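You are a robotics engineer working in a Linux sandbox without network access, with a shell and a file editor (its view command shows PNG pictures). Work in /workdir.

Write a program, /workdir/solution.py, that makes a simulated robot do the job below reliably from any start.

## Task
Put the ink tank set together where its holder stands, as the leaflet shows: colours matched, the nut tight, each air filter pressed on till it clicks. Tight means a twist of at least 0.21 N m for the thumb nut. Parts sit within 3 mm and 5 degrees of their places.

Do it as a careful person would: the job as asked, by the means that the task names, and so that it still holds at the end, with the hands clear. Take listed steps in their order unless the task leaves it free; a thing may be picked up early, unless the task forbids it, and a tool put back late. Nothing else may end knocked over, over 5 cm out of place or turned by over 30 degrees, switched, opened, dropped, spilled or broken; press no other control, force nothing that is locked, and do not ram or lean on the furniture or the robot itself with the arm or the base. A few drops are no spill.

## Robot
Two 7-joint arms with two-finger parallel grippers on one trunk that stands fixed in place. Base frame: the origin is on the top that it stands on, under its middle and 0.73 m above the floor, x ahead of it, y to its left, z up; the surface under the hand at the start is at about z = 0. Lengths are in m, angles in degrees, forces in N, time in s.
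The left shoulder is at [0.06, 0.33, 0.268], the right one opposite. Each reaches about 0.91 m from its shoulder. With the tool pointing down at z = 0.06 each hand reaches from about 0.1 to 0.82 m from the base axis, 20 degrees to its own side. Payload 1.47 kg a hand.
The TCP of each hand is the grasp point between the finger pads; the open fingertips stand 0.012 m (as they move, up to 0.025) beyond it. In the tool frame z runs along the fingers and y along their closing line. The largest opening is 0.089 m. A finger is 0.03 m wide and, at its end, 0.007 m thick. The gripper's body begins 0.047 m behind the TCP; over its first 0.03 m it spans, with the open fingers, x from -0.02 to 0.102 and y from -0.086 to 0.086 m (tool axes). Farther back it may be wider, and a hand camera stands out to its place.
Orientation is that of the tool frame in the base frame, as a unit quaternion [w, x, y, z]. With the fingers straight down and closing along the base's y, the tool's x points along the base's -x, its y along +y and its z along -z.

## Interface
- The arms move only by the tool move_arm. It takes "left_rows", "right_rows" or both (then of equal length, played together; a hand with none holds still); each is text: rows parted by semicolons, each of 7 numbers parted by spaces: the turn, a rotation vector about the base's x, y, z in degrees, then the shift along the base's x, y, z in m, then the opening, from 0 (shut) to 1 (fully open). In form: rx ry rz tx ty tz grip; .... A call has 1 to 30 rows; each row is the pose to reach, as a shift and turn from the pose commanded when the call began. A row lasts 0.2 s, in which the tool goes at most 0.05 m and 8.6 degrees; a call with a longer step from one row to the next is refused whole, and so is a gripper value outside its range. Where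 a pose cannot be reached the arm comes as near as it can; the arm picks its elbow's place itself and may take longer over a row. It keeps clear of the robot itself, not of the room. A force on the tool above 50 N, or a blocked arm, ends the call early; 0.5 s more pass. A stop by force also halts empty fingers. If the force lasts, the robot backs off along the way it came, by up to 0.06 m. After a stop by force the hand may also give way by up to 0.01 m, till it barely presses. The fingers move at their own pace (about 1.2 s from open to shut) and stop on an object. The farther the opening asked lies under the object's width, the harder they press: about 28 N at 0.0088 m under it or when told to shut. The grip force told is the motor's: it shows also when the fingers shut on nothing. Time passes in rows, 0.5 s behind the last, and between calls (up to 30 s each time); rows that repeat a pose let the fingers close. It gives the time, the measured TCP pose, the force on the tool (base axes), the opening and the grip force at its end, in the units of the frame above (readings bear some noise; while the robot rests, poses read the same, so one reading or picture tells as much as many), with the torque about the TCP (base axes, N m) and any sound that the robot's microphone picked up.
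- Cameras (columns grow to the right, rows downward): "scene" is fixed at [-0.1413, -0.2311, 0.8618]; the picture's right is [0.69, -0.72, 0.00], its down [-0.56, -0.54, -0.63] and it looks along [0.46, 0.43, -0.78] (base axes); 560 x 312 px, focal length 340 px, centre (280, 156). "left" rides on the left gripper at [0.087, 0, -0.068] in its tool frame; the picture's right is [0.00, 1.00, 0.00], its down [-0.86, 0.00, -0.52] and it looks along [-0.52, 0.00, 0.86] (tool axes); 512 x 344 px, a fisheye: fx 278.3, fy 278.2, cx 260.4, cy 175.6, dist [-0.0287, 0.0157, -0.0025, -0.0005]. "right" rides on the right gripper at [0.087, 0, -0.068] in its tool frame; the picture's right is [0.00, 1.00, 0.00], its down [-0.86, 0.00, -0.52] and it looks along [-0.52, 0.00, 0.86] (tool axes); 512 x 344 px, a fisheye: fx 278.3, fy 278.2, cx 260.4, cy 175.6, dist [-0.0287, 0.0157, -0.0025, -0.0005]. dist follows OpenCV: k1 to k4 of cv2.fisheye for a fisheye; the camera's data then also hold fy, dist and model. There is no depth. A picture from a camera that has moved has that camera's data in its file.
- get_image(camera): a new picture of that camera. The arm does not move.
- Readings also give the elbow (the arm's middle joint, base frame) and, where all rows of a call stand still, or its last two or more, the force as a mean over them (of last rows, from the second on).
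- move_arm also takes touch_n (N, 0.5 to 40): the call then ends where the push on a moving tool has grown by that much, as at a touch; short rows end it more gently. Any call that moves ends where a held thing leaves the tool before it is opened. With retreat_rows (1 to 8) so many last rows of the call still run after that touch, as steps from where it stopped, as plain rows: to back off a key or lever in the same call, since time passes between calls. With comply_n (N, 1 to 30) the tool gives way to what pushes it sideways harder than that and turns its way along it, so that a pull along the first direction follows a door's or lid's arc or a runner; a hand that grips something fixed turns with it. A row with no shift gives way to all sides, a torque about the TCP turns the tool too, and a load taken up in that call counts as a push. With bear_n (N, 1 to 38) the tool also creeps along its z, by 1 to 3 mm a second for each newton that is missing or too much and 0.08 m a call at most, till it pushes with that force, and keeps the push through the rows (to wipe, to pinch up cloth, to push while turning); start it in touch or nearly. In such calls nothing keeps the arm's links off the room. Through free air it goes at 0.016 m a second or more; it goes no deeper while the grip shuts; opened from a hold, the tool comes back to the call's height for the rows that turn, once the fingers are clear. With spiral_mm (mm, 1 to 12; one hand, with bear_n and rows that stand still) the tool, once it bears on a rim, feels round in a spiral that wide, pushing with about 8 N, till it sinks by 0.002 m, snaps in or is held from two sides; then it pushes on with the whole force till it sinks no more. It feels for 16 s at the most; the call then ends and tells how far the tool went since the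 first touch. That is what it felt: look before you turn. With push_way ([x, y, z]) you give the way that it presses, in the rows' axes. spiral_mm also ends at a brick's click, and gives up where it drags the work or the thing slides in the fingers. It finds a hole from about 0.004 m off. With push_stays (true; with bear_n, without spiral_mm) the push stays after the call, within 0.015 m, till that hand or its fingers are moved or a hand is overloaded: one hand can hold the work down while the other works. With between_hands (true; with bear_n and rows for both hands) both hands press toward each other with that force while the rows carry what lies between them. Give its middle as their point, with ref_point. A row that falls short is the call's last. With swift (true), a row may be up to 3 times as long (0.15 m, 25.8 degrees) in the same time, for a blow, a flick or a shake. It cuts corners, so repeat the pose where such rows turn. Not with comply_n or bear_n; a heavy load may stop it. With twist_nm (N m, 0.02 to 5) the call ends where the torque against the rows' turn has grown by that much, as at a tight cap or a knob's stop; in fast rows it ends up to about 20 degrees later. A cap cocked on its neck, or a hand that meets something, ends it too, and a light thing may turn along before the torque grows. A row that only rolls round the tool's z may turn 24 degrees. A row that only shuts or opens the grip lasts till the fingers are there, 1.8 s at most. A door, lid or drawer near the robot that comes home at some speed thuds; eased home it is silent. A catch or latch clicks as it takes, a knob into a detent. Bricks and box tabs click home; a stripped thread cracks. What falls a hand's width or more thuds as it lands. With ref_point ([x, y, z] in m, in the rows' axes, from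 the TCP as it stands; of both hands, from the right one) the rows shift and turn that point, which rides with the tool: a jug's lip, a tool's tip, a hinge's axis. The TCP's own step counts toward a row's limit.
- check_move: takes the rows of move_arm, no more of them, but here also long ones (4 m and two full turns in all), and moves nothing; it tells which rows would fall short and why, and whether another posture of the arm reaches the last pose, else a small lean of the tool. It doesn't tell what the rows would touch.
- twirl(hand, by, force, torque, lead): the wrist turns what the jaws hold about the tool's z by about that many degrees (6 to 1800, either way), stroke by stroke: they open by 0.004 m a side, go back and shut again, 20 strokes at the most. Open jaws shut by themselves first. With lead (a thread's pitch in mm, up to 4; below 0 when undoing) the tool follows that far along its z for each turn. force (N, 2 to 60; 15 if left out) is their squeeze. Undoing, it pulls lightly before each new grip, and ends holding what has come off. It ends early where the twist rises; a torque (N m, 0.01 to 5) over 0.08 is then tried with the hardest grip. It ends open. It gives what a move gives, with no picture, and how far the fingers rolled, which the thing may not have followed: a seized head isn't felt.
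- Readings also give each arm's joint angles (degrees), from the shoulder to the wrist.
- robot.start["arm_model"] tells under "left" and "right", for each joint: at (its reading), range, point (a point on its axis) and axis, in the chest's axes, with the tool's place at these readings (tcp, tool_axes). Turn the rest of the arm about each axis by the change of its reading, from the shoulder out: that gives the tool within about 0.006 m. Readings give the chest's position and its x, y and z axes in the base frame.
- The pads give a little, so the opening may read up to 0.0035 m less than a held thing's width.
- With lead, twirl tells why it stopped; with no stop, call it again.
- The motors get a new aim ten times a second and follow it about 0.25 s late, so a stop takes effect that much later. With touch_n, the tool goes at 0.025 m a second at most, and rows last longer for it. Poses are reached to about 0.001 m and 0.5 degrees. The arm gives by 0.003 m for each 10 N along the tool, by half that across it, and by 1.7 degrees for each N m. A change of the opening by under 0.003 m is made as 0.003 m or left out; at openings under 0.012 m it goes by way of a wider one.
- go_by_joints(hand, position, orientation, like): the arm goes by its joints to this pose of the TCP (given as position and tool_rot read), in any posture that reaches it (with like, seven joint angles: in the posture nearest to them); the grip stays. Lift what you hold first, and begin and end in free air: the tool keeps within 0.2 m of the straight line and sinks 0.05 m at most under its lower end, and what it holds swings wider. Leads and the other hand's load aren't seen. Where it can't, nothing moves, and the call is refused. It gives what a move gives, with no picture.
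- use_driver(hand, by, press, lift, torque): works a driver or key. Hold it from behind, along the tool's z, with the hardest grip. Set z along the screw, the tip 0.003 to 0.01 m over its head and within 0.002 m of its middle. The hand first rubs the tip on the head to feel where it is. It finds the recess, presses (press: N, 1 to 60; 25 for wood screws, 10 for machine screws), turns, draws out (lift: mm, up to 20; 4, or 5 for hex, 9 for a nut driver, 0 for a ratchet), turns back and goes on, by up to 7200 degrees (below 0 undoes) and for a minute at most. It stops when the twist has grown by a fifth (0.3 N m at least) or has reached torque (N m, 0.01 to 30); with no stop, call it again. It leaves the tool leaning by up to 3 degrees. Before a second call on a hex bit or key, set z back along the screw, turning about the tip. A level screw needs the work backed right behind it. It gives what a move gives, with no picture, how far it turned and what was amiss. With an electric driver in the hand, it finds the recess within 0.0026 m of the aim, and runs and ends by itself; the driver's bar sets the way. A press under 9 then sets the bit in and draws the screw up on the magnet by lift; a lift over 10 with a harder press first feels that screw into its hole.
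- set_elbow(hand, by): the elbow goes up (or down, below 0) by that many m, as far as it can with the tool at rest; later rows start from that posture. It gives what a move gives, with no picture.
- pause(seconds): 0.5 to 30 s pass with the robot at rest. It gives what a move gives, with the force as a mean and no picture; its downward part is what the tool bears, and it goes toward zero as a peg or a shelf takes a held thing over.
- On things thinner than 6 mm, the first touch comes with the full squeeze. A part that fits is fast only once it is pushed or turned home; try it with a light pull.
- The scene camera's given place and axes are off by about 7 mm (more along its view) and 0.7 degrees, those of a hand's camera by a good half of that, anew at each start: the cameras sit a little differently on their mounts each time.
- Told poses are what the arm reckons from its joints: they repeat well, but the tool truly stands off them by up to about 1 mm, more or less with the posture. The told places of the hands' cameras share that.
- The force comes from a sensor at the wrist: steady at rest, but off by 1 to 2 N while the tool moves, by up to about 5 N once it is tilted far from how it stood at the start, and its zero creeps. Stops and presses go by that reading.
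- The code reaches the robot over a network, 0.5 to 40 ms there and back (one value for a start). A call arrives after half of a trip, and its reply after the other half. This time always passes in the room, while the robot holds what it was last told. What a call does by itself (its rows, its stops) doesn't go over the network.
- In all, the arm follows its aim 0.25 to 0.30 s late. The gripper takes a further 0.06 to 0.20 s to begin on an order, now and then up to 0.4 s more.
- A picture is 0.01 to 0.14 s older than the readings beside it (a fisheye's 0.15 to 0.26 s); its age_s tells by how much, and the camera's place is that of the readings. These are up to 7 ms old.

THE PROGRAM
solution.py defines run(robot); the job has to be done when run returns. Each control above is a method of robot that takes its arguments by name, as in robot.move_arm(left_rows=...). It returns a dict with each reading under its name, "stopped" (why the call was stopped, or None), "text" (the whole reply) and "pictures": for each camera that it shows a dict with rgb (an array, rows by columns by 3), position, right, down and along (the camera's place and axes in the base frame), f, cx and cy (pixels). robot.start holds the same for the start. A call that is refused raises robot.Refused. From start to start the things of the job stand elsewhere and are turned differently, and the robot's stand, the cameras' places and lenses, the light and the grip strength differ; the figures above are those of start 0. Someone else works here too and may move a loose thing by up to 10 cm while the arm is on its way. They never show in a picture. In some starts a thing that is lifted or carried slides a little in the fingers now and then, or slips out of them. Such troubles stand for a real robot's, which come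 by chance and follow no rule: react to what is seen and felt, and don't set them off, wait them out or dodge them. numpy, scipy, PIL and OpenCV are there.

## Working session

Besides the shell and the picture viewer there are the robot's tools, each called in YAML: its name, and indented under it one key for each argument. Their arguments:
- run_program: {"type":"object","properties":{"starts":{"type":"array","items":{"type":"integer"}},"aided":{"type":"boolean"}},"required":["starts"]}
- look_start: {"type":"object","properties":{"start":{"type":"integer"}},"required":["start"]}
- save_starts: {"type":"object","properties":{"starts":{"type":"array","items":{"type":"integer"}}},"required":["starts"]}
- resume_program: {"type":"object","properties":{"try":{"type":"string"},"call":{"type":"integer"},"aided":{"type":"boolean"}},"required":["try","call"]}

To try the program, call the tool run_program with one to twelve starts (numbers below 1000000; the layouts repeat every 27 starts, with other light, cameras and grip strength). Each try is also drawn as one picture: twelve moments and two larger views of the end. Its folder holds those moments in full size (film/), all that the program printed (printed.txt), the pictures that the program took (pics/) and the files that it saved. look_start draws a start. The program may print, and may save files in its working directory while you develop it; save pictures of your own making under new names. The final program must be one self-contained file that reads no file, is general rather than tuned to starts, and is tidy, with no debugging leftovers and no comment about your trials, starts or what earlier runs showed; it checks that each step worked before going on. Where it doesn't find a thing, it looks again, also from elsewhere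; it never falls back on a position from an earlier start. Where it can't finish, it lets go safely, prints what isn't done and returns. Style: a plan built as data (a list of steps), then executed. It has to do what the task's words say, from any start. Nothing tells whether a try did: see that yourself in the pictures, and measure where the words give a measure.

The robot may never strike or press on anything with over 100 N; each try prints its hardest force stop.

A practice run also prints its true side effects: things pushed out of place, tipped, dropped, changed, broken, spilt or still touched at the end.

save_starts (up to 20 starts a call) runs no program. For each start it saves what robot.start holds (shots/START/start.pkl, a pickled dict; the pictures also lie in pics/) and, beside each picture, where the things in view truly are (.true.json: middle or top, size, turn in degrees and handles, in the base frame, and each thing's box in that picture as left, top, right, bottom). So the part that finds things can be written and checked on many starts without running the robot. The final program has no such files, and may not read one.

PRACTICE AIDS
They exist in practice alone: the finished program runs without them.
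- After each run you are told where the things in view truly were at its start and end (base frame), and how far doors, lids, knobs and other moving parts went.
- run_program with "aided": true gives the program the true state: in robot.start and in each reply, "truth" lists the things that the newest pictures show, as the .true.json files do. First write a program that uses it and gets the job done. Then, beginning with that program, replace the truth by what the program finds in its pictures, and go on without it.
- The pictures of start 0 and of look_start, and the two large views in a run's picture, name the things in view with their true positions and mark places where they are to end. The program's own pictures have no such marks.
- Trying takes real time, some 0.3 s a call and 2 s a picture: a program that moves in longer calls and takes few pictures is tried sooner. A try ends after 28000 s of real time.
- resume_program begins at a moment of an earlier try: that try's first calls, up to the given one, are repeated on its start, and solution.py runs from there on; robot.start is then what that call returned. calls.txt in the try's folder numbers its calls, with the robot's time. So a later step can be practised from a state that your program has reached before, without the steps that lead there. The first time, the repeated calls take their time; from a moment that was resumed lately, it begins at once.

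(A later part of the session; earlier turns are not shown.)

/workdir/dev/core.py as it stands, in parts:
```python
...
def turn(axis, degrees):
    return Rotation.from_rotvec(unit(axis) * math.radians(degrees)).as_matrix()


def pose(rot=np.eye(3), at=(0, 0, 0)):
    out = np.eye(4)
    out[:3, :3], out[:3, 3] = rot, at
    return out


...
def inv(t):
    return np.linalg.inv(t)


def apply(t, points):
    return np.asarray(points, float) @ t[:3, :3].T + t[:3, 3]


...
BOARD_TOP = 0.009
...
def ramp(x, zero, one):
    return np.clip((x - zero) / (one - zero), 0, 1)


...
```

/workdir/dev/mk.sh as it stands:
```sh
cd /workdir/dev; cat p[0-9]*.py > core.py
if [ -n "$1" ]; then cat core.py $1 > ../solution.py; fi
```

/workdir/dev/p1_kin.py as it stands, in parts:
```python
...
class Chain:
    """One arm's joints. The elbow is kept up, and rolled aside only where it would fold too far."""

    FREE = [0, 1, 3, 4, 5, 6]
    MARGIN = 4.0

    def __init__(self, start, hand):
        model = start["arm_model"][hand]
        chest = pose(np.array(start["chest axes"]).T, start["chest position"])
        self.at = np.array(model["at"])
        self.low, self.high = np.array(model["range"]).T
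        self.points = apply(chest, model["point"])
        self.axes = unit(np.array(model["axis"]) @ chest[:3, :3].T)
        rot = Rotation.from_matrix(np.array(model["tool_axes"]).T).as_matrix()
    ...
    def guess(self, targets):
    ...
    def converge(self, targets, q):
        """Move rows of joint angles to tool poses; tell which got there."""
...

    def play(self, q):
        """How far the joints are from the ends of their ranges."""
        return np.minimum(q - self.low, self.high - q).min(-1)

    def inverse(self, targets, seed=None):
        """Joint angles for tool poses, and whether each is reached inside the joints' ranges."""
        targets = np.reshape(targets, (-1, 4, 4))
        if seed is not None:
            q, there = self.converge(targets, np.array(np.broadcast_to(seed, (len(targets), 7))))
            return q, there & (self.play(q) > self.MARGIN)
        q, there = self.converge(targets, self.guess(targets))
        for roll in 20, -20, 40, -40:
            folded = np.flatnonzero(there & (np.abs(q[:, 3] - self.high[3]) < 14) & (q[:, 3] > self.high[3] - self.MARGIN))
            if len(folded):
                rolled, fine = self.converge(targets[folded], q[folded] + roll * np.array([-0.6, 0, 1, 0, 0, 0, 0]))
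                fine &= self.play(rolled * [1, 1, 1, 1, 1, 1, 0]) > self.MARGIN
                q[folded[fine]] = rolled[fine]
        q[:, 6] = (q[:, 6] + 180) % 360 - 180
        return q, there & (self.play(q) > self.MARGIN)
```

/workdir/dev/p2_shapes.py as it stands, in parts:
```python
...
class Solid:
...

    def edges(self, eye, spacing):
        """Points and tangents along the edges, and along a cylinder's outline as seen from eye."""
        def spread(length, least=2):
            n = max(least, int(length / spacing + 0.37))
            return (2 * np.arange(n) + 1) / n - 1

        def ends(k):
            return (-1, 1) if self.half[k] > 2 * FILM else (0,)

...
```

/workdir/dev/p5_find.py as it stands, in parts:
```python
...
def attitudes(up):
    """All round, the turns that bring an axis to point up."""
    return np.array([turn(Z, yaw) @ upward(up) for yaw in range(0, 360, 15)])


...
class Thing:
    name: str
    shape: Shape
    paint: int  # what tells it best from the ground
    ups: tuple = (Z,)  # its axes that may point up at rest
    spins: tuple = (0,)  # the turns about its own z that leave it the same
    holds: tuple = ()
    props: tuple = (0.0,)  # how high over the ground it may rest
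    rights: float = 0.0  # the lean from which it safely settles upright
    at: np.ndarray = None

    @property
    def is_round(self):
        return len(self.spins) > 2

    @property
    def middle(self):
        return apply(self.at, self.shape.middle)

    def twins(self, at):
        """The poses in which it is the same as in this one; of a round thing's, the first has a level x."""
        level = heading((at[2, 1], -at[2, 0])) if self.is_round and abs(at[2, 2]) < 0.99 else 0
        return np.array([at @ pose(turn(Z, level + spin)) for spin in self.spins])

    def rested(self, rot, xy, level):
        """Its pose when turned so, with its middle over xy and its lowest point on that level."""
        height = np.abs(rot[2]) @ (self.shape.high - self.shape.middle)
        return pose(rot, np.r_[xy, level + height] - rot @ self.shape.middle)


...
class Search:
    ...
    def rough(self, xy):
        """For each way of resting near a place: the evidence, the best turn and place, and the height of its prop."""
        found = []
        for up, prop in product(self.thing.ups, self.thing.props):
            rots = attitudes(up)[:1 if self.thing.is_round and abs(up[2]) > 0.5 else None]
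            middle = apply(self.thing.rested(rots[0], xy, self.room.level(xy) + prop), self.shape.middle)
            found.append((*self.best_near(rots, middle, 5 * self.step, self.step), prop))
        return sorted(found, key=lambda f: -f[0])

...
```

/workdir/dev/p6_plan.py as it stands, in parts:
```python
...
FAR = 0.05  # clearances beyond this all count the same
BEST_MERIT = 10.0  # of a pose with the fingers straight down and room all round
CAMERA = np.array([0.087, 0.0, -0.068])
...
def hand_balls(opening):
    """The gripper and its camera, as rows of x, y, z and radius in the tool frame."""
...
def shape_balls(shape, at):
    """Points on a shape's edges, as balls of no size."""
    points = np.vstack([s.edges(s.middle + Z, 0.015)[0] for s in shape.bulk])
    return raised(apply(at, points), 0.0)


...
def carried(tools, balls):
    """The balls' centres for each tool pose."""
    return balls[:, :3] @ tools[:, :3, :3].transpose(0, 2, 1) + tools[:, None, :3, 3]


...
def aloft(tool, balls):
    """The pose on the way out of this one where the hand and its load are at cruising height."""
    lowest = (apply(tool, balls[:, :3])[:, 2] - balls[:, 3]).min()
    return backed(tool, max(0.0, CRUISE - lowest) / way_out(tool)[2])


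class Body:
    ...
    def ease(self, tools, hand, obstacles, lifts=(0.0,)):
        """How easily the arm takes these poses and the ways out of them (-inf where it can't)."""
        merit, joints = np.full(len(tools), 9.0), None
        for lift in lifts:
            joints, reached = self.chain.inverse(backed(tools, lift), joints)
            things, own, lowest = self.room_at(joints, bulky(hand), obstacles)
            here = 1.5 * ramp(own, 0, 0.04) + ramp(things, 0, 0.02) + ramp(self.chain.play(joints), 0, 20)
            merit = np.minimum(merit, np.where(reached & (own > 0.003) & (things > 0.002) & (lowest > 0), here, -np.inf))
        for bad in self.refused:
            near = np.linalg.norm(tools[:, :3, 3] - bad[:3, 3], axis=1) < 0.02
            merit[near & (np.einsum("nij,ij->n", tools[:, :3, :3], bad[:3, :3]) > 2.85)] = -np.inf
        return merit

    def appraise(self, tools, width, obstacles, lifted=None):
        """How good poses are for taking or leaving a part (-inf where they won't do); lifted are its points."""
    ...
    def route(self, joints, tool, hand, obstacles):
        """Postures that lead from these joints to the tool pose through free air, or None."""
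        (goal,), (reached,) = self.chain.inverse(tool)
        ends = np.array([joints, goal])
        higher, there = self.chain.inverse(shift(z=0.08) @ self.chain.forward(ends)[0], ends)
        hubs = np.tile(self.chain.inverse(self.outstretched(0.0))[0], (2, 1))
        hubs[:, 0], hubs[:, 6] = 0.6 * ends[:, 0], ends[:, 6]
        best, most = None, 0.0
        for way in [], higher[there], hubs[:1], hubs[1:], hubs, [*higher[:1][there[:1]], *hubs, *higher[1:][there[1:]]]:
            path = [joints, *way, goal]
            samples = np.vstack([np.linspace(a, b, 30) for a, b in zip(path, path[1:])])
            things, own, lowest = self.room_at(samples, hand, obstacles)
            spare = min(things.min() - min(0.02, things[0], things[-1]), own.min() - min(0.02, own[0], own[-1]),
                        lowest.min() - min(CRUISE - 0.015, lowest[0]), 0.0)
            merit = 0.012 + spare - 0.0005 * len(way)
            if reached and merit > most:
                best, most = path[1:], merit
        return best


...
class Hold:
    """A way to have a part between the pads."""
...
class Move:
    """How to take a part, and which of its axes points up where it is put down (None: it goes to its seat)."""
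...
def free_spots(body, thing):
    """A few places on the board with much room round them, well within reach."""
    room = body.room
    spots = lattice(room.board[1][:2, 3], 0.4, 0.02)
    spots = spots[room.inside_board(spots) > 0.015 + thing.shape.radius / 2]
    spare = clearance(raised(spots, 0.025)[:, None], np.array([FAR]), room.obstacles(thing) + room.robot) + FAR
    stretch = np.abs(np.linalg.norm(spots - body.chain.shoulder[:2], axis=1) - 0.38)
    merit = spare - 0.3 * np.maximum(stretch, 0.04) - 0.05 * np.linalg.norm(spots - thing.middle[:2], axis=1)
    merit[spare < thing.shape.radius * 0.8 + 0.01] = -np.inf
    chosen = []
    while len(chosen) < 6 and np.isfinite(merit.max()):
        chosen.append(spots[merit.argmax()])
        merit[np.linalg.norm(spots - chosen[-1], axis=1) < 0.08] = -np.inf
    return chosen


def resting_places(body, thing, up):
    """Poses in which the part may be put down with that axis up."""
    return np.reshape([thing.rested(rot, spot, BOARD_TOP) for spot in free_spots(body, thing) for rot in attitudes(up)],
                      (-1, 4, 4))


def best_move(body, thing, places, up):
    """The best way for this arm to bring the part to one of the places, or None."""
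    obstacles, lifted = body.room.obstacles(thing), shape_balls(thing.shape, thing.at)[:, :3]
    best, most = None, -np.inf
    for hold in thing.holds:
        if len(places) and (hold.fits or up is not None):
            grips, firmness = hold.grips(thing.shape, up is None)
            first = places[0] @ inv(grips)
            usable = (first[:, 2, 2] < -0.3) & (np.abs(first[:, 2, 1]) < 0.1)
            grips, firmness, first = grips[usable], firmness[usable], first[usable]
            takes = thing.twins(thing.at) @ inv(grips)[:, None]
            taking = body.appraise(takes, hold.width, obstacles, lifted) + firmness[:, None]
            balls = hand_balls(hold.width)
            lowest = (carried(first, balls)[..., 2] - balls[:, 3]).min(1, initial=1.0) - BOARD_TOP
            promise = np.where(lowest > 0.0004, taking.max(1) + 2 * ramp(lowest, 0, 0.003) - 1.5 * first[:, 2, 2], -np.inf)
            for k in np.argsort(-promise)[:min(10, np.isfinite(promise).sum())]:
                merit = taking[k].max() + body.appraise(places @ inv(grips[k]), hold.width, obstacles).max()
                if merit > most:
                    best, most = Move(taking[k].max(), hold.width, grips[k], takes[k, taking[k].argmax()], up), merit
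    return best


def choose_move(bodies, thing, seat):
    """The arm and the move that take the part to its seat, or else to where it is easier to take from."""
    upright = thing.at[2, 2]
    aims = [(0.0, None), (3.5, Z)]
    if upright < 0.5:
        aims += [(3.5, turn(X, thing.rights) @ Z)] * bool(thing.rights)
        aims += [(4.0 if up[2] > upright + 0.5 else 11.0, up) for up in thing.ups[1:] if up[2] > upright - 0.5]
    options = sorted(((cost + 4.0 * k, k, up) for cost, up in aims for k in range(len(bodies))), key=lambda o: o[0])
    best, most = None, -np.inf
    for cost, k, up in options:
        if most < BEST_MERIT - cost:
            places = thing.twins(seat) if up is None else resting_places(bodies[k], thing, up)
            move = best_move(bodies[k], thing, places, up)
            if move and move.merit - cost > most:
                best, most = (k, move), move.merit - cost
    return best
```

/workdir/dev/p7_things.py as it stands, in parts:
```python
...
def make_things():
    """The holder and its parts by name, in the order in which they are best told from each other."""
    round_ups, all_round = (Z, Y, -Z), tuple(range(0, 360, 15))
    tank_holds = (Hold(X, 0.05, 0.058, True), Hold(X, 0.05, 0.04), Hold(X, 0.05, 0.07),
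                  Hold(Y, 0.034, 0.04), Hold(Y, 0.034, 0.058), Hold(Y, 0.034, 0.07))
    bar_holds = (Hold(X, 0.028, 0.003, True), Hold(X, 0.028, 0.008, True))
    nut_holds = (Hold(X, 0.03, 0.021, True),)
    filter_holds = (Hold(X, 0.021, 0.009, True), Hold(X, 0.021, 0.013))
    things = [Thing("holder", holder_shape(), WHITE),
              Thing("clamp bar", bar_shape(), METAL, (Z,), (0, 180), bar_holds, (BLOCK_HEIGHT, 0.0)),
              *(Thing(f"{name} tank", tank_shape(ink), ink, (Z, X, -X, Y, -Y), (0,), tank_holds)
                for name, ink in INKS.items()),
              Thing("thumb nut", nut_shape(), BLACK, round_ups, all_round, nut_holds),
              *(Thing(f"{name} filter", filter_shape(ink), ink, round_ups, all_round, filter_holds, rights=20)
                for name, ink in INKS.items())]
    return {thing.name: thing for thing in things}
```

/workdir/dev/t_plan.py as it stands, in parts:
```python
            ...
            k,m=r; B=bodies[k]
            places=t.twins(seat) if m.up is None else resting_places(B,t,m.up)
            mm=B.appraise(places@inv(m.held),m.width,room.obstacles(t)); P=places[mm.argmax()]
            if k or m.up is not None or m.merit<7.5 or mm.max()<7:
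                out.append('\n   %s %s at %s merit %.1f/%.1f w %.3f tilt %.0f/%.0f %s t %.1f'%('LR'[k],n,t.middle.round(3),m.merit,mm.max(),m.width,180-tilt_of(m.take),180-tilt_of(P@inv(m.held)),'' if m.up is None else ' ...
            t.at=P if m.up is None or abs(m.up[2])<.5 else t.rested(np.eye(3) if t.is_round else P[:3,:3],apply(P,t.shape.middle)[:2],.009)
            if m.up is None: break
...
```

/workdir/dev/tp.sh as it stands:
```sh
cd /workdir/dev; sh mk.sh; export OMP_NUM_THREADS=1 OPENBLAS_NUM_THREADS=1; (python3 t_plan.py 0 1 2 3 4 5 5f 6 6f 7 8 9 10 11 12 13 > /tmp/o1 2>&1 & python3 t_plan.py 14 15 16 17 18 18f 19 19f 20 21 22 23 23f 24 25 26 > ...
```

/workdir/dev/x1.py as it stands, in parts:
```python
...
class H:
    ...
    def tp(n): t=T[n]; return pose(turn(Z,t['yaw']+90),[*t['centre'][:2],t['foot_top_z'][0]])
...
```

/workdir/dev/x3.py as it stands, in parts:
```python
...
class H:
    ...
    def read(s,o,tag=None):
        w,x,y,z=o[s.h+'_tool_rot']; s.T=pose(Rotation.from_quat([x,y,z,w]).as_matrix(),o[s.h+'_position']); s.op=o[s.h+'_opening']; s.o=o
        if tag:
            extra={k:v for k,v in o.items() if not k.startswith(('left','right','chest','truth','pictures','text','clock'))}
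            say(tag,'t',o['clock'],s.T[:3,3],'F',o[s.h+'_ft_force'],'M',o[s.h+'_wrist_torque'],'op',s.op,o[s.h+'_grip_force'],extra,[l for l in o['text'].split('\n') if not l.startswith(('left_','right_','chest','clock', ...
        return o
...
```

```bash
cd /workdir/dev; python3 - <<'E'
s=open('p1_kin.py').read()
s=s.replace("    MARGIN = 4.0\n","    MARGINS = np.array([4, 4, 4, 0.3, 4, 4, 4])\n")
a=s.index('    def play(')
s=s[:a]+'''    def play(self, q):
        """How far the joints are from the ends of their usable ranges."""
        return (np.minimum(q - self.low, self.high - q) - self.MARGINS).min(-1)

    def inverse(self, targets, seed=None):
        """Joint angles for tool poses, and whether each is reached inside the joints' ranges."""
        targets = np.reshape(targets, (-1, 4, 4))
        if seed is not None:
            q, there = self.converge(targets, np.array(np.broadcast_to(seed, (len(targets), 7))))
            return q, there & (self.play(q) > 0)
        q, there = self.converge(targets, self.guess(targets))
        for roll in 20, 35, 50:
            beyond = q[:, 3] - self.high[3] + self.MARGINS[3]
            folded = np.flatnonzero(there & (beyond > 0) & (beyond < 5))
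            if len(folded):
                q[folded, 2] = roll * np.where(q[folded, 0] > 0, 1, -1)
                q[folded], there[folded] = self.converge(targets[folded], q[folded])
        q[:, 6] = (q[:, 6] + 180) % 360 - 180
        return q, there & (self.play(q) > 0)
'''
open('p1_kin.py','w').write(s)
s=open('p6_plan.py').read()
s=s.replace("ramp(self.chain.play(joints), 0, 20)","ramp(self.chain.play(joints), 0, 15)")
s=s.replace('''        """Postures that lead from these joints to the tool pose through free air, or None."""
        (goal,), (reached,) = self.chain.inverse(tool)
''','''        """Postures that lead from these joints through free air to cruising height over the tool pose, or None."""
        (goal,), (reached,) = self.chain.inverse(aloft(tool, hand), self.chain.inverse(tool)[0])
''')
open('p6_plan.py','w').write(s)
E
sh tp.sh | grep -v "tilt \(.0\)/\1 stage .0. 0. 1"
```

```text
0 t 6 
   L black tank at [0.305 0.611 0.017] merit 9.8/9.2 w 0.050 tilt 30/60 stage [0. 0. 1.] [0.38 0.5 ] t 3.3
1 t 16 
2 t 17 
3 t 10 
   L clamp bar at [ 0.232 -0.065  0.026] merit 6.5/9.0 w 0.028 tilt 0/0  t 0.2
4 t 6 
   L cyan filter at [ 0.291 -0.209  0.01 ] merit 6.9/10.0 w 0.021 tilt 18/10 stage [0. 1. 0.] [0.42 0.18] t 1.3
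   L cyan filter at [0.415 0.175 0.019] merit 8.9/9.4 w 0.021 tilt 20/50 stage [ 0.  -0.3  0.9] [0.42 0.18] t 2.2
5 t 18 
   L black filter at [ 0.343 -0.217  0.01 ] merit 7.2/10.0 w 0.021 tilt 18/10 stage [0. 1. 0.] [0.42 0.12] t 1.7
   L black filter at [0.415 0.115 0.019] merit 8.9/9.4 w 0.021 tilt 20/50 stage [ 0.  -0.3  0.9] [0.42 0.12] t 2.3
5f t 14 
   R black filter at [ 0.339 -0.217  0.01 ] merit 8.0/9.0 w 0.021 tilt 15/70 stage [ 0.  -0.3  0.9] [ 0.44 -0.11] t 1.0
6 t 22 
   L cyan filter at [ 0.278 -0.254  0.01 ] merit 8.7/9.3 w 0.021 tilt 10/60 stage [ 0.  -0.3  0.9] [ 0.36 -0.02] t 1.4
6f t 22 
   L cyan filter at [ 0.28  -0.256  0.01 ] merit 8.4/9.3 w 0.021 tilt 10/60 stage [ 0.  -0.3  0.9] [ 0.36 -0.02] t 2.0
7 t 5 
   L yellow filter at [ 0.131 -0.062  0.01 ] merit 8.9/9.4 w 0.021 tilt 20/50 stage [ 0.  -0.3  0.9] [0.42 0.12] t 1.9
8 t 5 
   L thumb nut at [ 0.166 -0.054  0.015] merit 10.0/10.0 w 0.030 tilt 10/10 stage [0. 1. 0.] [0.42 0.13] t 1.4
   L thumb nut at [0.415 0.115 0.024] merit 8.9/9.6 w 0.030 tilt 50/40 stage [0. 0. 1.] [0.42 0.12] t 1.1
9 t 5 
10 t 3 
   L black tank at [0.229 0.41  0.059] merit 7.5/8.7 w 0.050 tilt 0/0  t 0.1
11 t 13 
   L black tank at [0.114 0.563 0.025] merit 9.6/9.5 w 0.034 tilt 40/50 stage [0. 0. 1.] [0.36 0.5 ] t 3.2
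12 t 10 
13 t 13 
   L thumb nut at [0.11  0.235 0.014] merit 6.8/8.4 w 0.030 tilt 30/30 stage [-0. -0. -1.] [0.42 0.24] t 1.5
   L yellow filter at [ 0.143 -0.038  0.01 ] merit 7.3/9.4 w 0.021 tilt 20/50 stage [ 0.  -0.3  0.9] [0.42 0.12] t 2.0
14 t 23 
   L magenta tank at [0.12  0.462 0.017] merit 9.8/9.8 w 0.050 tilt 30/30 stage [-0. -1. -0.] [0.45 0.27] t 4.1
   L magenta tank at [0.415 0.235 0.026] merit 9.8/9.3 w 0.050 tilt 30/60 stage [0. 0. 1.] [0.45 0.5 ] t 2.9
15 t 9 
   L black tank at [0.168 0.428 0.056] merit 9.8/9.6 w 0.034 tilt 27/40 stage [0. 0. 1.] [0.36 0.5 ] t 6.4
   L thumb nut at [0.104 0.026 0.014] merit 6.7/10.0 w 0.030 tilt 0/0  t 0.4
16 t 10 
   L black tank at [0.274 0.605 0.017] merit 9.8/9.3 w 0.050 tilt 30/60 stage [0. 0. 1.] [0.38 0.5 ] t 3.3
17 t 36 
   L cyan tank at [0.351 0.264 0.059] merit 10.0/10.0 w 0.050 tilt 0/0 stage [0. 0. 1.] [0.37 0.09] t 6.9
   L cyan tank at [0.365 0.095 0.059] merit 10.0/10.0 w 0.050 tilt 0/0 stage [0. 0. 1.] [0.37 0.09] t 5.9
   L cyan tank at [0.365 0.095 0.059] merit 10.0/10.0 w 0.050 tilt 0/0 stage [0. 0. 1.] [0.37 0.09] t 6.0
   L cyan tank at [0.365 0.095 0.059] merit 10.0/10.0 w 0.050 tilt 0/0 stage [0. 0. 1.] [0.37 0.09] t 6.0
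   L magenta tank at [0.065 0.439 0.025] merit 5.7/9.5 w 0.034 tilt 40/50 stage [0. 0. 1.] [0.37 0.42] t 2.0
18 t 14 
   L magenta tank at [0.124 0.47  0.017] merit 8.9/9.9 w 0.050 tilt 20/20 stage [0. 1. 0.] [0.42 0.4 ] t 3.7
   L magenta tank at [0.415 0.355 0.026] merit 9.8/9.2 w 0.050 tilt 30/60 stage [0. 0. 1.] [0.41 0.36] t 3.4
   R cyan filter at [ 0.285 -0.208  0.01 ] merit 7.1/9.0 w 0.021 tilt 15/70 stage [ 0.  -0.3  0.9] [ 0.48 -0.17] t 0.9
18f t 12 
   L magenta tank at [0.124 0.47  0.017] merit 5.6/9.6 w 0.050 tilt 50/40 stage [0. 0. 1.] [0.41 0.35] t 2.5
   L cyan filter at [ 0.289 -0.208  0.01 ] merit 8.1/10.0 w 0.021 tilt 15/0 stage [0. 1. 0.] [0.42 0.12] t 1.8
   L cyan filter at [0.415 0.115 0.019] merit 8.9/9.4 w 0.021 tilt 20/50 stage [ 0.  -0.3  0.9] [0.42 0.12] t 2.2
19 t 17 
   L cyan filter at [ 0.283 -0.217  0.01 ] merit 6.5/10.0 w 0.021 tilt 18/10 stage [0. 1. 0.] [0.42 0.24] t 1.3
   L cyan filter at [0.415 0.235 0.019] merit 8.9/9.4 w 0.021 tilt 20/50 stage [ 0.  -0.3  0.9] [0.41 0.24] t 2.3
19f t 13 
   R cyan filter at [ 0.279 -0.217  0.01 ] merit 7.5/9.0 w 0.021 tilt 15/70 stage [ 0.  -0.3  0.9] [ 0.48 -0.17] t 0.8
20 t 6 
21 t 8 
22 t 13 
23 t 15 
   L yellow tank at [0.398 0.609 0.017] merit 9.8/9.2 w 0.050 tilt 30/60 stage [0. 0. 1.] [0.4 0.5] t 3.2
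23f t 15 
   L yellow tank at [0.398 0.609 0.017] merit 9.8/9.2 w 0.050 tilt 30/60 stage [0. 0. 1.] [0.4 0.5] t 2.9
24 t 10 
   L black tank at [0.118 0.481 0.017] merit 9.5/9.5 w 0.050 tilt 40/50 stage [0. 0. 1.] [0.36 0.5 ] t 3.2
25 t 14 
26 t 17 
```

```bash
cd /workdir/dev; python3 - <<'E'
s=open('p1_kin.py').read()
s=s.replace('''        if seed is not None:
            q, there = self.converge(targets, np.array(np.broadcast_to(seed, (len(targets), 7))))
            return q, there & (self.play(q) > 0)
        q, there = self.converge(targets, self.guess(targets))
''','''        q, there = self.converge(targets, self.guess(targets) if seed is None else seed * [1, 1, 0, 1, 1, 1, 1])
''').replace('''        q[:, 6] = (q[:, 6] + 180) % 360 - 180
        return q, there''','''        if seed is None:
            q[:, 6] = (q[:, 6] + 180) % 360 - 180
        return q, there''')
open('p1_kin.py','w').write(s)
s=open('p6_plan.py').read()
s=s.replace("cost + 4.0 * k","cost + 8.0 * k")
open('p6_plan.py','w').write(s)
E
sh tp.sh > /tmp/all; grep -A9 "^17 \|^13 " /tmp/all; grep "R \|NONE" /tmp/all; grep -c stage /tmp/all
```

```text
13 t 13 
   L magenta tank at [0.219 0.358 0.059] merit 9.7/9.9 w 0.050 tilt 20/20 stage [0. 0. 1.] [0.41 0.36] t 6.4
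   L thumb nut at [0.11  0.235 0.014] merit 6.8/8.4 w 0.030 tilt 30/30 stage [-0. -0. -1.] [0.42 0.24] t 1.6
   L yellow filter at [ 0.143 -0.038  0.01 ] merit 7.3/9.4 w 0.021 tilt 20/50 stage [ 0.  -0.3  0.9] [0.42 0.12] t 2.3
14 t 23 
   L magenta tank at [0.12  0.462 0.017] merit 9.8/9.8 w 0.050 tilt 30/30 stage [-0. -1. -0.] [0.45 0.27] t 4.2
   L magenta tank at [0.415 0.235 0.026] merit 9.8/9.3 w 0.050 tilt 30/60 stage [0. 0. 1.] [0.45 0.5 ] t 3.2
   L black tank at [0.161 0.369 0.05 ] merit 9.6/9.6 w 0.050 tilt 40/40 stage [0. 0. 1.] [0.4 0.4] t 7.8
   L yellow filter at [0.19  0.188 0.018] merit 8.1/9.8 w 0.021 tilt 30/30 stage [0. 0. 1.] [0.42 0.19] t 4.9
15 t 9 
--
17 t 11 
   L magenta tank at [0.065 0.439 0.025] merit 5.7/9.5 w 0.034 tilt 40/50 stage [0. 0. 1.] [0.37 0.42] t 1.8
   L yellow filter at [0.096 0.194 0.009] merit 9.1/9.8 w 0.021 tilt 30/30 stage [0. 0. 1.] [0.36 0.18] t 6.3
18 t 19 
   L magenta tank at [0.124 0.47  0.017] merit 8.9/10.0 w 0.050 tilt 10/10 stage [0. 1. 0.] [0.42 0.4 ] t 4.2
   L magenta tank at [0.415 0.355 0.026] merit 9.8/9.2 w 0.050 tilt 30/60 stage [0. 0. 1.] [0.41 0.36] t 3.4
   L cyan filter at [ 0.285 -0.208  0.01 ] merit 8.1/10.0 w 0.021 tilt 15/0 stage [0. 1. 0.] [0.42 0.12] t 2.0
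   L cyan filter at [0.415 0.115 0.019] merit 8.9/9.4 w 0.021 tilt 20/50 stage [ 0.  -0.3  0.9] [0.42 0.12] t 2.5
   L yellow filter at [0.077 0.027 0.009] merit 7.9/9.8 w 0.021 tilt 30/30 stage [0. 0. 1.] [0.42 0.12] t 3.5
18f t 13 
   R black filter at [ 0.339 -0.217  0.01 ] merit 8.0/9.0 w 0.021 tilt 15/70 stage [ 0.  -0.3  0.9] [ 0.44 -0.11] t 1.8
   R cyan filter at [ 0.279 -0.217  0.01 ] merit 7.5/9.0 w 0.021 tilt 15/70 stage [ 0.  -0.3  0.9] [ 0.48 -0.17] t 1.6
71
```

```bash
cd /workdir/dev; sed -i 's/abs(m.up\[2\])<.5/m.up[2]<.5/' t_plan.py; export OMP_NUM_THREADS=1; python3 t_plan.py 13; grep -h "twirl\|spiral\|touch" ../runs/007_start9/log.txt | cut -c1-420 | head -24; grep -h "" ../runs/010_start9/log.txt | cut -c1-260 | tail -12
```

```text
13 t 20 
   L magenta tank at [0.219 0.358 0.059] merit 9.7/9.9 w 0.050 tilt 20/20 stage [0. 0. 1.] [0.41 0.36] t 6.9
   L thumb nut at [0.11  0.235 0.014] merit 6.8/8.4 w 0.030 tilt 30/30 stage [-0. -0. -1.] [0.42 0.24] t 1.6
   L thumb nut at [0.415 0.235 0.023] merit 9.0/10.0 w 0.030 tilt 0/0 stage [-0. -0. -1.] [0.41 0.24] t 2.0
   L thumb nut at [0.415 0.235 0.023] merit 9.0/10.0 w 0.030 tilt 0/0 stage [-0. -0. -1.] [0.41 0.23] t 2.0
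   L thumb nut at [0.415 0.235 0.023] merit 9.0/10.0 w 0.030 tilt 0/0 stage [-0. -0. -1.] [0.41 0.24] t 2.1
   L yellow filter at [ 0.143 -0.038  0.01 ] merit 7.3/9.4 w 0.021 tilt 20/50 stage [ 0.  -0.3  0.9] [0.42 0.12] t 2.4
touch t 189.1 [0.2607 0.1747 0.1529] F [0.4, 0.5, 0.6] M [-0.08, 0.11, -0.02] op 0.0295 27.9 {'stopped': "stopped in row 7 (right hand): the force on the tool changed by as much as was asked; the commanded pose now lies on the row's line, as far along as the tool got", 'stopped in row 7 (right hand)': "the force on the tool changed by as much as was asked; the commanded pose now lies on the row's line, as far along a
spiral t 206.3 [0.2605 0.1746 0.1528] F [-2.8, -4.7, 10.9] M [-0.09, -0.03, -0.04] op 0.0295 27.3 {'stopped': None, 'the right tool went since the first touch': [-0.0003, -0.0001, -0.0001]} ['the right tool went since the first touch: [-0.0003, -0.0001, -0.0001]']
twirl t 271.7 [0.2606 0.1754 0.1501] F [0.3, 0.3, -0.1] M [-0.05, 0.05, -0.01] op 0.0445 0.0 {'stopped': None, 'fingers rolled': 1080.0, 'strokes': 7} ['fingers rolled: 1080.0', 'strokes: 7']
twirl t 339.0 [0.2608 0.1756 0.1483] F [0.4, 0.5, 0.0] M [-0.08, 0.05, 0.0] op 0.0445 0.0 {'stopped': None, 'fingers rolled': 588.0, 'strokes': 9} ['fingers rolled: 588.0', 'strokes: 9']
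twirl t 386.9 [0.2604 0.175  0.1469] F [0.1, 0.9, 0.3] M [-0.13, 0.02, 0.0] op 0.0445 0.1 {'stopped': 'the twist at the wrist rose to the torque asked for', 'fingers rolled': 476.0, 'strokes': 5} ['fingers rolled: 476.0', 'strokes: 5', 'stopped: the twist at the wrist rose to the torque asked for']
touch t 411.5 [0.2605 0.2537 0.1439] F [-0.1, 0.1, 0.1] M [-0.01, -0.02, 0.0] op 0.0208 28.1 {'stopped': "stopped in row 5 (right hand): the force on the tool changed by as much as was asked; the commanded pose now lies on the row's line, as far along as the tool got", 'stopped in row 5 (right hand)': "the force on the tool changed by as much as was asked; the commanded pose now lies on the row's line, as far along a
spiral t 419.4 [0.2604 0.2529 0.1384] F [-0.3, -0.7, 1.8] M [-0.09, 0.04, -0.01] op 0.0208 27.8 {'stopped': 'stopped in row 4 (right hand): it sank and bears again, or is held from two sides; the commanded pose is now the measured one', 'the right tool went since the first touch': [-0.0001, -0.0008, -0.0001], 'stopped in row 4 (right hand)': 'it sank and bears again, or is held from two sides; the commanded pose is n
touch t 441.2 [0.2604 0.2122 0.1443] F [0.1, 0.1, 0.6] M [-0.09, -0.01, 0.0] op 0.0208 28.2 {'stopped': "stopped in row 5 (right hand): the force on the tool changed by as much as was asked; the commanded pose now lies on the row's line, as far along as the tool got", 'stopped in row 5 (right hand)': "the force on the tool changed by as much as was asked; the commanded pose now lies on the row's line, as far along as
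spiral t 444.2 [0.2609 0.2118 0.138 ] F [0.1, 0.0, 2.0] M [-0.07, 0.03, 0.0] op 0.0205 28.0 {'stopped': 'stopped in row 4 (right hand): it sank and bears again, or is held from two sides; the commanded pose is now the measured one', 'the right tool went since the first touch': [0.0005, -0.0005, -0.0063], 'stopped in row 4 (right hand)': 'it sank and bears again, or is held from two sides; the commanded pose is now th
touch t 469.1 [0.2607 0.1419 0.142 ] F [0.0, 0.0, 1.4] M [-0.07, 0.02, 0.0] op 0.0 22.0 {'stopped': "stopped in row 9 (right hand): the force on the tool changed by as much as was asked; the commanded pose now lies on the row's line, as far along as the tool got", 'stops so far': '1, the hardest at 66 N', 'stopped in row 9 (right hand)': "the force on the tool changed by as much as was asked; the commanded pose now l
spiral t 486.3 [0.2599 0.1455 0.1418] F [-0.9, -3.0, 8.1] M [-0.23, 0.04, -0.02] op 0.0 22.8 {'stopped': None, 'the right tool went since the first touch': [-0.0008, 0.0032, 0.0], 'stops so far': '1, the hardest at 66 N'} ['the right tool went since the first touch: [-0.0008, 0.0032, 0.0]', 'stops so far: 1, the hardest at 66 N']
touch t 511.1 [0.2603 0.0976 0.1446] F [0.2, 0.2, 0.8] M [-0.09, 0.01, -0.01] op 0.0208 27.7 {'stopped': "stopped in row 5 (right hand): the force on the tool changed by as much as was asked; the commanded pose now lies on the row's line, as far along as the tool got", 'stops so far': '1, the hardest at 66 N', 'stopped in row 5 (right hand)': "the force on the tool changed by as much as was asked; the commanded pose 
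spiral t 514.0 [0.2607 0.0975 0.1381] F [-0.1, -0.1, 2.3] M [-0.14, 0.02, -0.01] op 0.0208 27.7 {'stopped': 'stopped in row 4 (right hand): it sank and bears again, or is held from two sides; the commanded pose is now the measured one', 'the right tool went since the first touch': [0.0003, -0.0003, -0.0062], 'stops so far': '1, the hardest at 66 N', 'stopped in row 4 (right hand)': 'it sank and bears again, or is hel
push [ -1.05  -5.79 -20.  ] t 566.9 [0.2607 0.2111 0.1368] 90.0 F [0.0, -1.7, 23.7] M [-0.15, 0.09, -0.03] op 0.0205 28.1  snap []
back t 568.0 [0.2607 0.2114 0.1368] 89.9 F [2.0, 2.5, 0.5] M [0.05, -0.1, -0.03] op 0.0205 28.0  None []
open t 569.2 [0.2602 0.2106 0.1388] 89.9 F [0.1, 0.5, 0.3] M [-0.07, 0.01, -0.02] op 0.0325 0.0  None []
up t 570.4 [0.2605 0.2109 0.1782] 89.9 F [0.2, 0.4, 0.2] M [-0.06, 0.03, -0.01] op 0.0325 0.1  None []
touch t 575.1 [0.2609 0.0977 0.1563] 89.9 F [-0.2, 0.6, 1.0] M [-0.07, -0.04, 0.0] op 0.0 21.8 stopped in row 9 (right hand): the force on the tool changed by as much as was asked; the  None []
bear+comply t 578.3 [0.2613 0.0976 0.1545] 89.8 F [-0.9, -1.5, 36.3] M [-0.12, 0.07, 0.0] op 0.0 21.8  snap []
up t 579.4 [0.2567 0.0896 0.1754] 89.8 F [0.4, 0.4, 0.1] M [-0.05, 0.05, -0.01] op 0.0 20.0  None []
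at nut t 583.9 [0.2599 0.1755 0.1475] 90.2 F [0.4, 0.6, 0.4] M [-0.1, 0.05, -0.01] op 0.0447 0.0  None []
shut t 585.3 [0.2608 0.1754 0.1478] 89.8 F [2.4, 0.9, 0.4] M [-0.06, -0.02, -0.06] op 0.0295 27.7  None []
twist t 587.8 [0.2608 0.1754 0.1477] 89.1 F [0.6, 0.4, 0.4] M [0.01, 0.16, -0.07] op 0.0295 27.8 stopped in row 6 (right hand): the torque grew by the amount asked; the commanded pose is  None []
rest t 588.8 [0.2608 0.1754 0.1477] 89.2 F [0.2, 0.3, 0.4] M [0.02, 0.13, -0.01] op 0.0295 27.9  None []
open t 590.0 [0.2608 0.1754 0.1477] 89.2 F [0.3, 0.4, 0.4] M [-0.06, 0.03, -0.01] op 0.044 0.0  None []
```

```bash
cd /workdir/dev; python3 - <<'E'
s=open('p2_shapes.py').read()
s=s.replace('''    def edges(self, eye, spacing):''','''    def lowest(self, up):
        across = math.hypot(*up[:2]) * self.half[0] if self.round else np.abs(up[:2]) @ self.half[:2]
        return up @ self.middle - abs(up[2]) * self.half[2] - across

    def edges(self, eye, spacing):''')
open('p2_shapes.py','w').write(s)
s=open('p5_find.py').read()
s=s.replace('''        height = np.abs(rot[2]) @ (self.shape.high - self.shape.middle)
        return pose(rot, np.r_[xy, level + height] - rot @ self.shape.middle)
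''','''        lowest = min(solid.lowest(rot[2]) for solid in self.shape.bulk)
        return pose(rot, (*(xy - rot[:2] @ self.shape.middle), level - lowest))
''').replace("    rights: float = 0.0  # the lean from which it safely settles upright\n","")
s=s.replace("abs(up[2]) > 0.5 else None]","abs(up[2]) > 0.9 else None]")
open('p5_find.py','w').write(s)
s=open('p7_things.py').read()
s=s.replace(", rights=20)",")").replace("nut_holds = (Hold(X, 0.03, 0.021, True),)","nut_holds = (Hold(X, 0.03, 0.021, True), Hold(X, 0.03, 0.018))")
s=s.replace("BLACK, round_ups, all_round, nut_holds)","BLACK, (*round_ups, turn(X, -61) @ Z), all_round, nut_holds)")
open('p7_things.py','w').write(s)
s=open('p6_plan.py').read()
a=s.index("def resting_places(")
s=s[:a]+'''def resting_places(body, thing, up):
    """Poses in which the part may be let go with that axis up, and the cost of each: some are a little over the board."""
    options = list(product((DROP, 0.0), free_spots(body, thing), attitudes(up)))
    places = [thing.rested(rot, spot, BOARD_TOP + drop) for drop, spot, rot in options]
    return np.reshape(places, (-1, 4, 4)), np.array([drop / DROP for drop, _, _ in options])


def best_move(body, thing, places, costs, up):
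    """The best way for this arm to bring the part to one of the places, or None."""
    obstacles, lifted = body.room.obstacles(thing), shape_balls(thing.shape, thing.at)[:, :3]
    best, most = None, -np.inf
    for hold in thing.holds:
        if len(places) and (hold.fits or up is not None):
            grips, firmness = hold.grips(thing.shape, up is None)
            balls = hand_balls(hold.width)
            leaving = places[0] @ inv(grips)
            spare = (carried(leaving, balls)[..., 2] - balls[:, 3]).min(1) - BOARD_TOP
            usable = (spare > 0.0004) & (leaving[:, 2, 2] < -0.3)
            grips, outlook = grips[usable], (2 * ramp(spare, 0, 0.003) - 1.5 * leaving[:, 2, 2])[usable]
            takes = thing.twins(thing.at) @ inv(grips)[:, None]
            taking = body.appraise(takes, hold.width, obstacles, lifted) + firmness[usable, None]
            outlook += taking.max(1)
            for k in np.argsort(-outlook)[:min(8, np.isfinite(outlook).sum())]:
                merit = taking[k].max() + (body.appraise(places @ inv(grips[k]), hold.width, obstacles) - costs).max()
                if merit > most:
                    best, most = Move(taking[k].max(), hold.width, grips[k], takes[k, taking[k].argmax()], up), merit
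    return best


def choose_move(bodies, thing, seat):
    """The arm and the move that take the part to its seat, or else to where it is easier to take from."""
    upright = thing.at[2, 2]
    aims = [(0.0, None), (3.5, Z)]
    aims += [(4.0 if up[2] > upright + 0.5 else 11.0, up) for up in thing.ups if upright - 0.5 < up[2] < 0.1]
    options = sorted(((cost + 8.0 * k, k, up) for cost, up in aims for k in range(len(bodies))), key=lambda o: o[0])
    best, most = None, -np.inf
    for cost, k, up in options:
        if most < BEST_MERIT - cost:
            places, costs = (thing.twins(seat), 0.0) if up is None else resting_places(bodies[k], thing, up)
            move = best_move(bodies[k], thing, places, costs, up)
            if move and move.merit - cost > most:
                best, most = (k, move), move.merit - cost
    return best
'''
s=s.replace("BEST_MERIT =","DROP = 0.004  # how far a part that is put down may be let fall where the fingers have no room\nBEST_MERIT =")
s=s.replace("while len(chosen) < 6","while len(chosen) < 4")
open('p6_plan.py','w').write(s)
s=open('t_plan.py').read()
s=s.replace("places=t.twins(seat) if m.up is None else resting_places(B,t,m.up)","places,costs=(t.twins(seat),0) if m.up is None else resting_places(B,t,m.up)").replace("room.obstacles(t)); P=","room.obstacles(t))-costs; P=")
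s=s.replace("t.at=P if m.up is None or m.up[2]<.5 else t.rested(np.eye(3) if t.is_round else P[:3,:3],apply(P,t.shape.middle)[:2],.009)","t.at=P if m.up is None else t.rested(P[:3,:3],apply(P,t.shape.middle)[:2],.009)")
open('t_plan.py','w').write(s)
E
sh tp.sh > /tmp/all; grep -v "tilt \(.0\)/\1 stage .0. 0. 1" /tmp/all | grep -v "tank\|^[0-9]*f* t"; grep "NONE" /tmp/all; grep -c stage /tmp/all
```

```text
   L clamp bar at [ 0.232 -0.065  0.026] merit 6.5/9.0 w 0.028 tilt 0/0  t 0.1
   L cyan filter at [ 0.291 -0.209  0.01 ] merit 6.9/10.0 w 0.021 tilt 18/10 stage [0. 1. 0.] [0.42 0.18] t 0.8
   L cyan filter at [0.415 0.175 0.019] merit 6.3/8.6 w 0.021 tilt 50/40 stage [0. 0. 1.] [0.42 0.26] t 0.7
   L black filter at [ 0.343 -0.217  0.01 ] merit 7.2/10.0 w 0.021 tilt 18/10 stage [0. 1. 0.] [0.42 0.12] t 1.3
   L black filter at [0.415 0.115 0.019] merit 7.6/8.8 w 0.021 tilt 60/30 stage [0. 0. 1.] [0.42 0.12] t 0.7
   L black filter at [ 0.339 -0.217  0.01 ] merit 7.2/10.0 w 0.021 tilt 18/10 stage [0. 1. 0.] [0.42 0.12] t 1.3
   L black filter at [0.415 0.115 0.019] merit 7.6/8.8 w 0.021 tilt 60/30 stage [0. 0. 1.] [0.42 0.12] t 0.7
   L cyan filter at [ 0.278 -0.254  0.01 ] merit 10.0/10.0 w 0.021 tilt 0/0 stage [0. 1. 0.] [0.42 0.22] t 2.1
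   L cyan filter at [0.415 0.215 0.019] merit 6.7/8.7 w 0.021 tilt 20/70 stage [0. 0. 1.] [0.39 0.48] t 0.7
   L cyan filter at [ 0.28  -0.256  0.01 ] merit 6.5/8.8 w 0.021 tilt 60/30 stage [0. 0. 1.] [0.42 0.22] t 0.5
   L yellow filter at [ 0.131 -0.062  0.01 ] merit 7.8/7.1 w 0.021 tilt 50/40 stage [0. 0. 1.] [0.42 0.12] t 0.5
   L thumb nut at [ 0.166 -0.054  0.015] merit 10.0/10.0 w 0.030 tilt 10/10 stage [0. 1. 0.] [0.42 0.13] t 2.1
   L thumb nut at [0.415 0.115 0.024] merit 8.9/9.6 w 0.030 tilt 50/40 stage [0. 0. 1.] [0.42 0.12] t 1.9
   L thumb nut at [0.11  0.235 0.014] merit 7.3/8.5 w 0.030 tilt 40/50 stage [0. 1. 0.] [0.38 0.46] t 0.6
   L thumb nut at [0.375 0.475 0.024] merit 9.4/9.2 w 0.030 tilt 40/50 stage [0. 0. 1.] [0.38 0.48] t 1.9
   L yellow filter at [ 0.143 -0.038  0.01 ] merit 6.1/8.2 w 0.021 tilt 30/60 stage [0. 0. 1.] [0.42 0.12] t 0.5
   L thumb nut at [0.104 0.026 0.014] merit 6.7/10.0 w 0.030 tilt 0/0  t 0.3
   L cyan filter at [ 0.285 -0.208  0.01 ] merit 8.1/10.0 w 0.021 tilt 15/0 stage [0. 1. 0.] [0.42 0.12] t 1.6
   L cyan filter at [0.415 0.115 0.019] merit 7.6/8.8 w 0.021 tilt 60/30 stage [0. 0. 1.] [0.42 0.12] t 0.8
   L cyan filter at [ 0.289 -0.208  0.01 ] merit 8.1/10.0 w 0.021 tilt 15/0 stage [0. 1. 0.] [0.42 0.12] t 1.6
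   L cyan filter at [0.415 0.115 0.019] merit 7.6/8.8 w 0.021 tilt 60/30 stage [0. 0. 1.] [0.42 0.12] t 0.7
   L cyan filter at [ 0.283 -0.217  0.01 ] merit 6.5/10.0 w 0.021 tilt 18/10 stage [0. 1. 0.] [0.42 0.24] t 0.9
   L cyan filter at [0.415 0.235 0.019] merit 6.8/8.8 w 0.021 tilt 60/30 stage [0. 0. 1.] [0.42 0.24] t 0.7
   L cyan filter at [ 0.279 -0.217  0.01 ] merit 6.6/10.0 w 0.021 tilt 18/10 stage [0. 1. 0.] [0.42 0.24] t 0.9
   L cyan filter at [0.415 0.235 0.019] merit 6.8/8.8 w 0.021 tilt 60/30 stage [0. 0. 1.] [0.42 0.24] t 0.7
75
```

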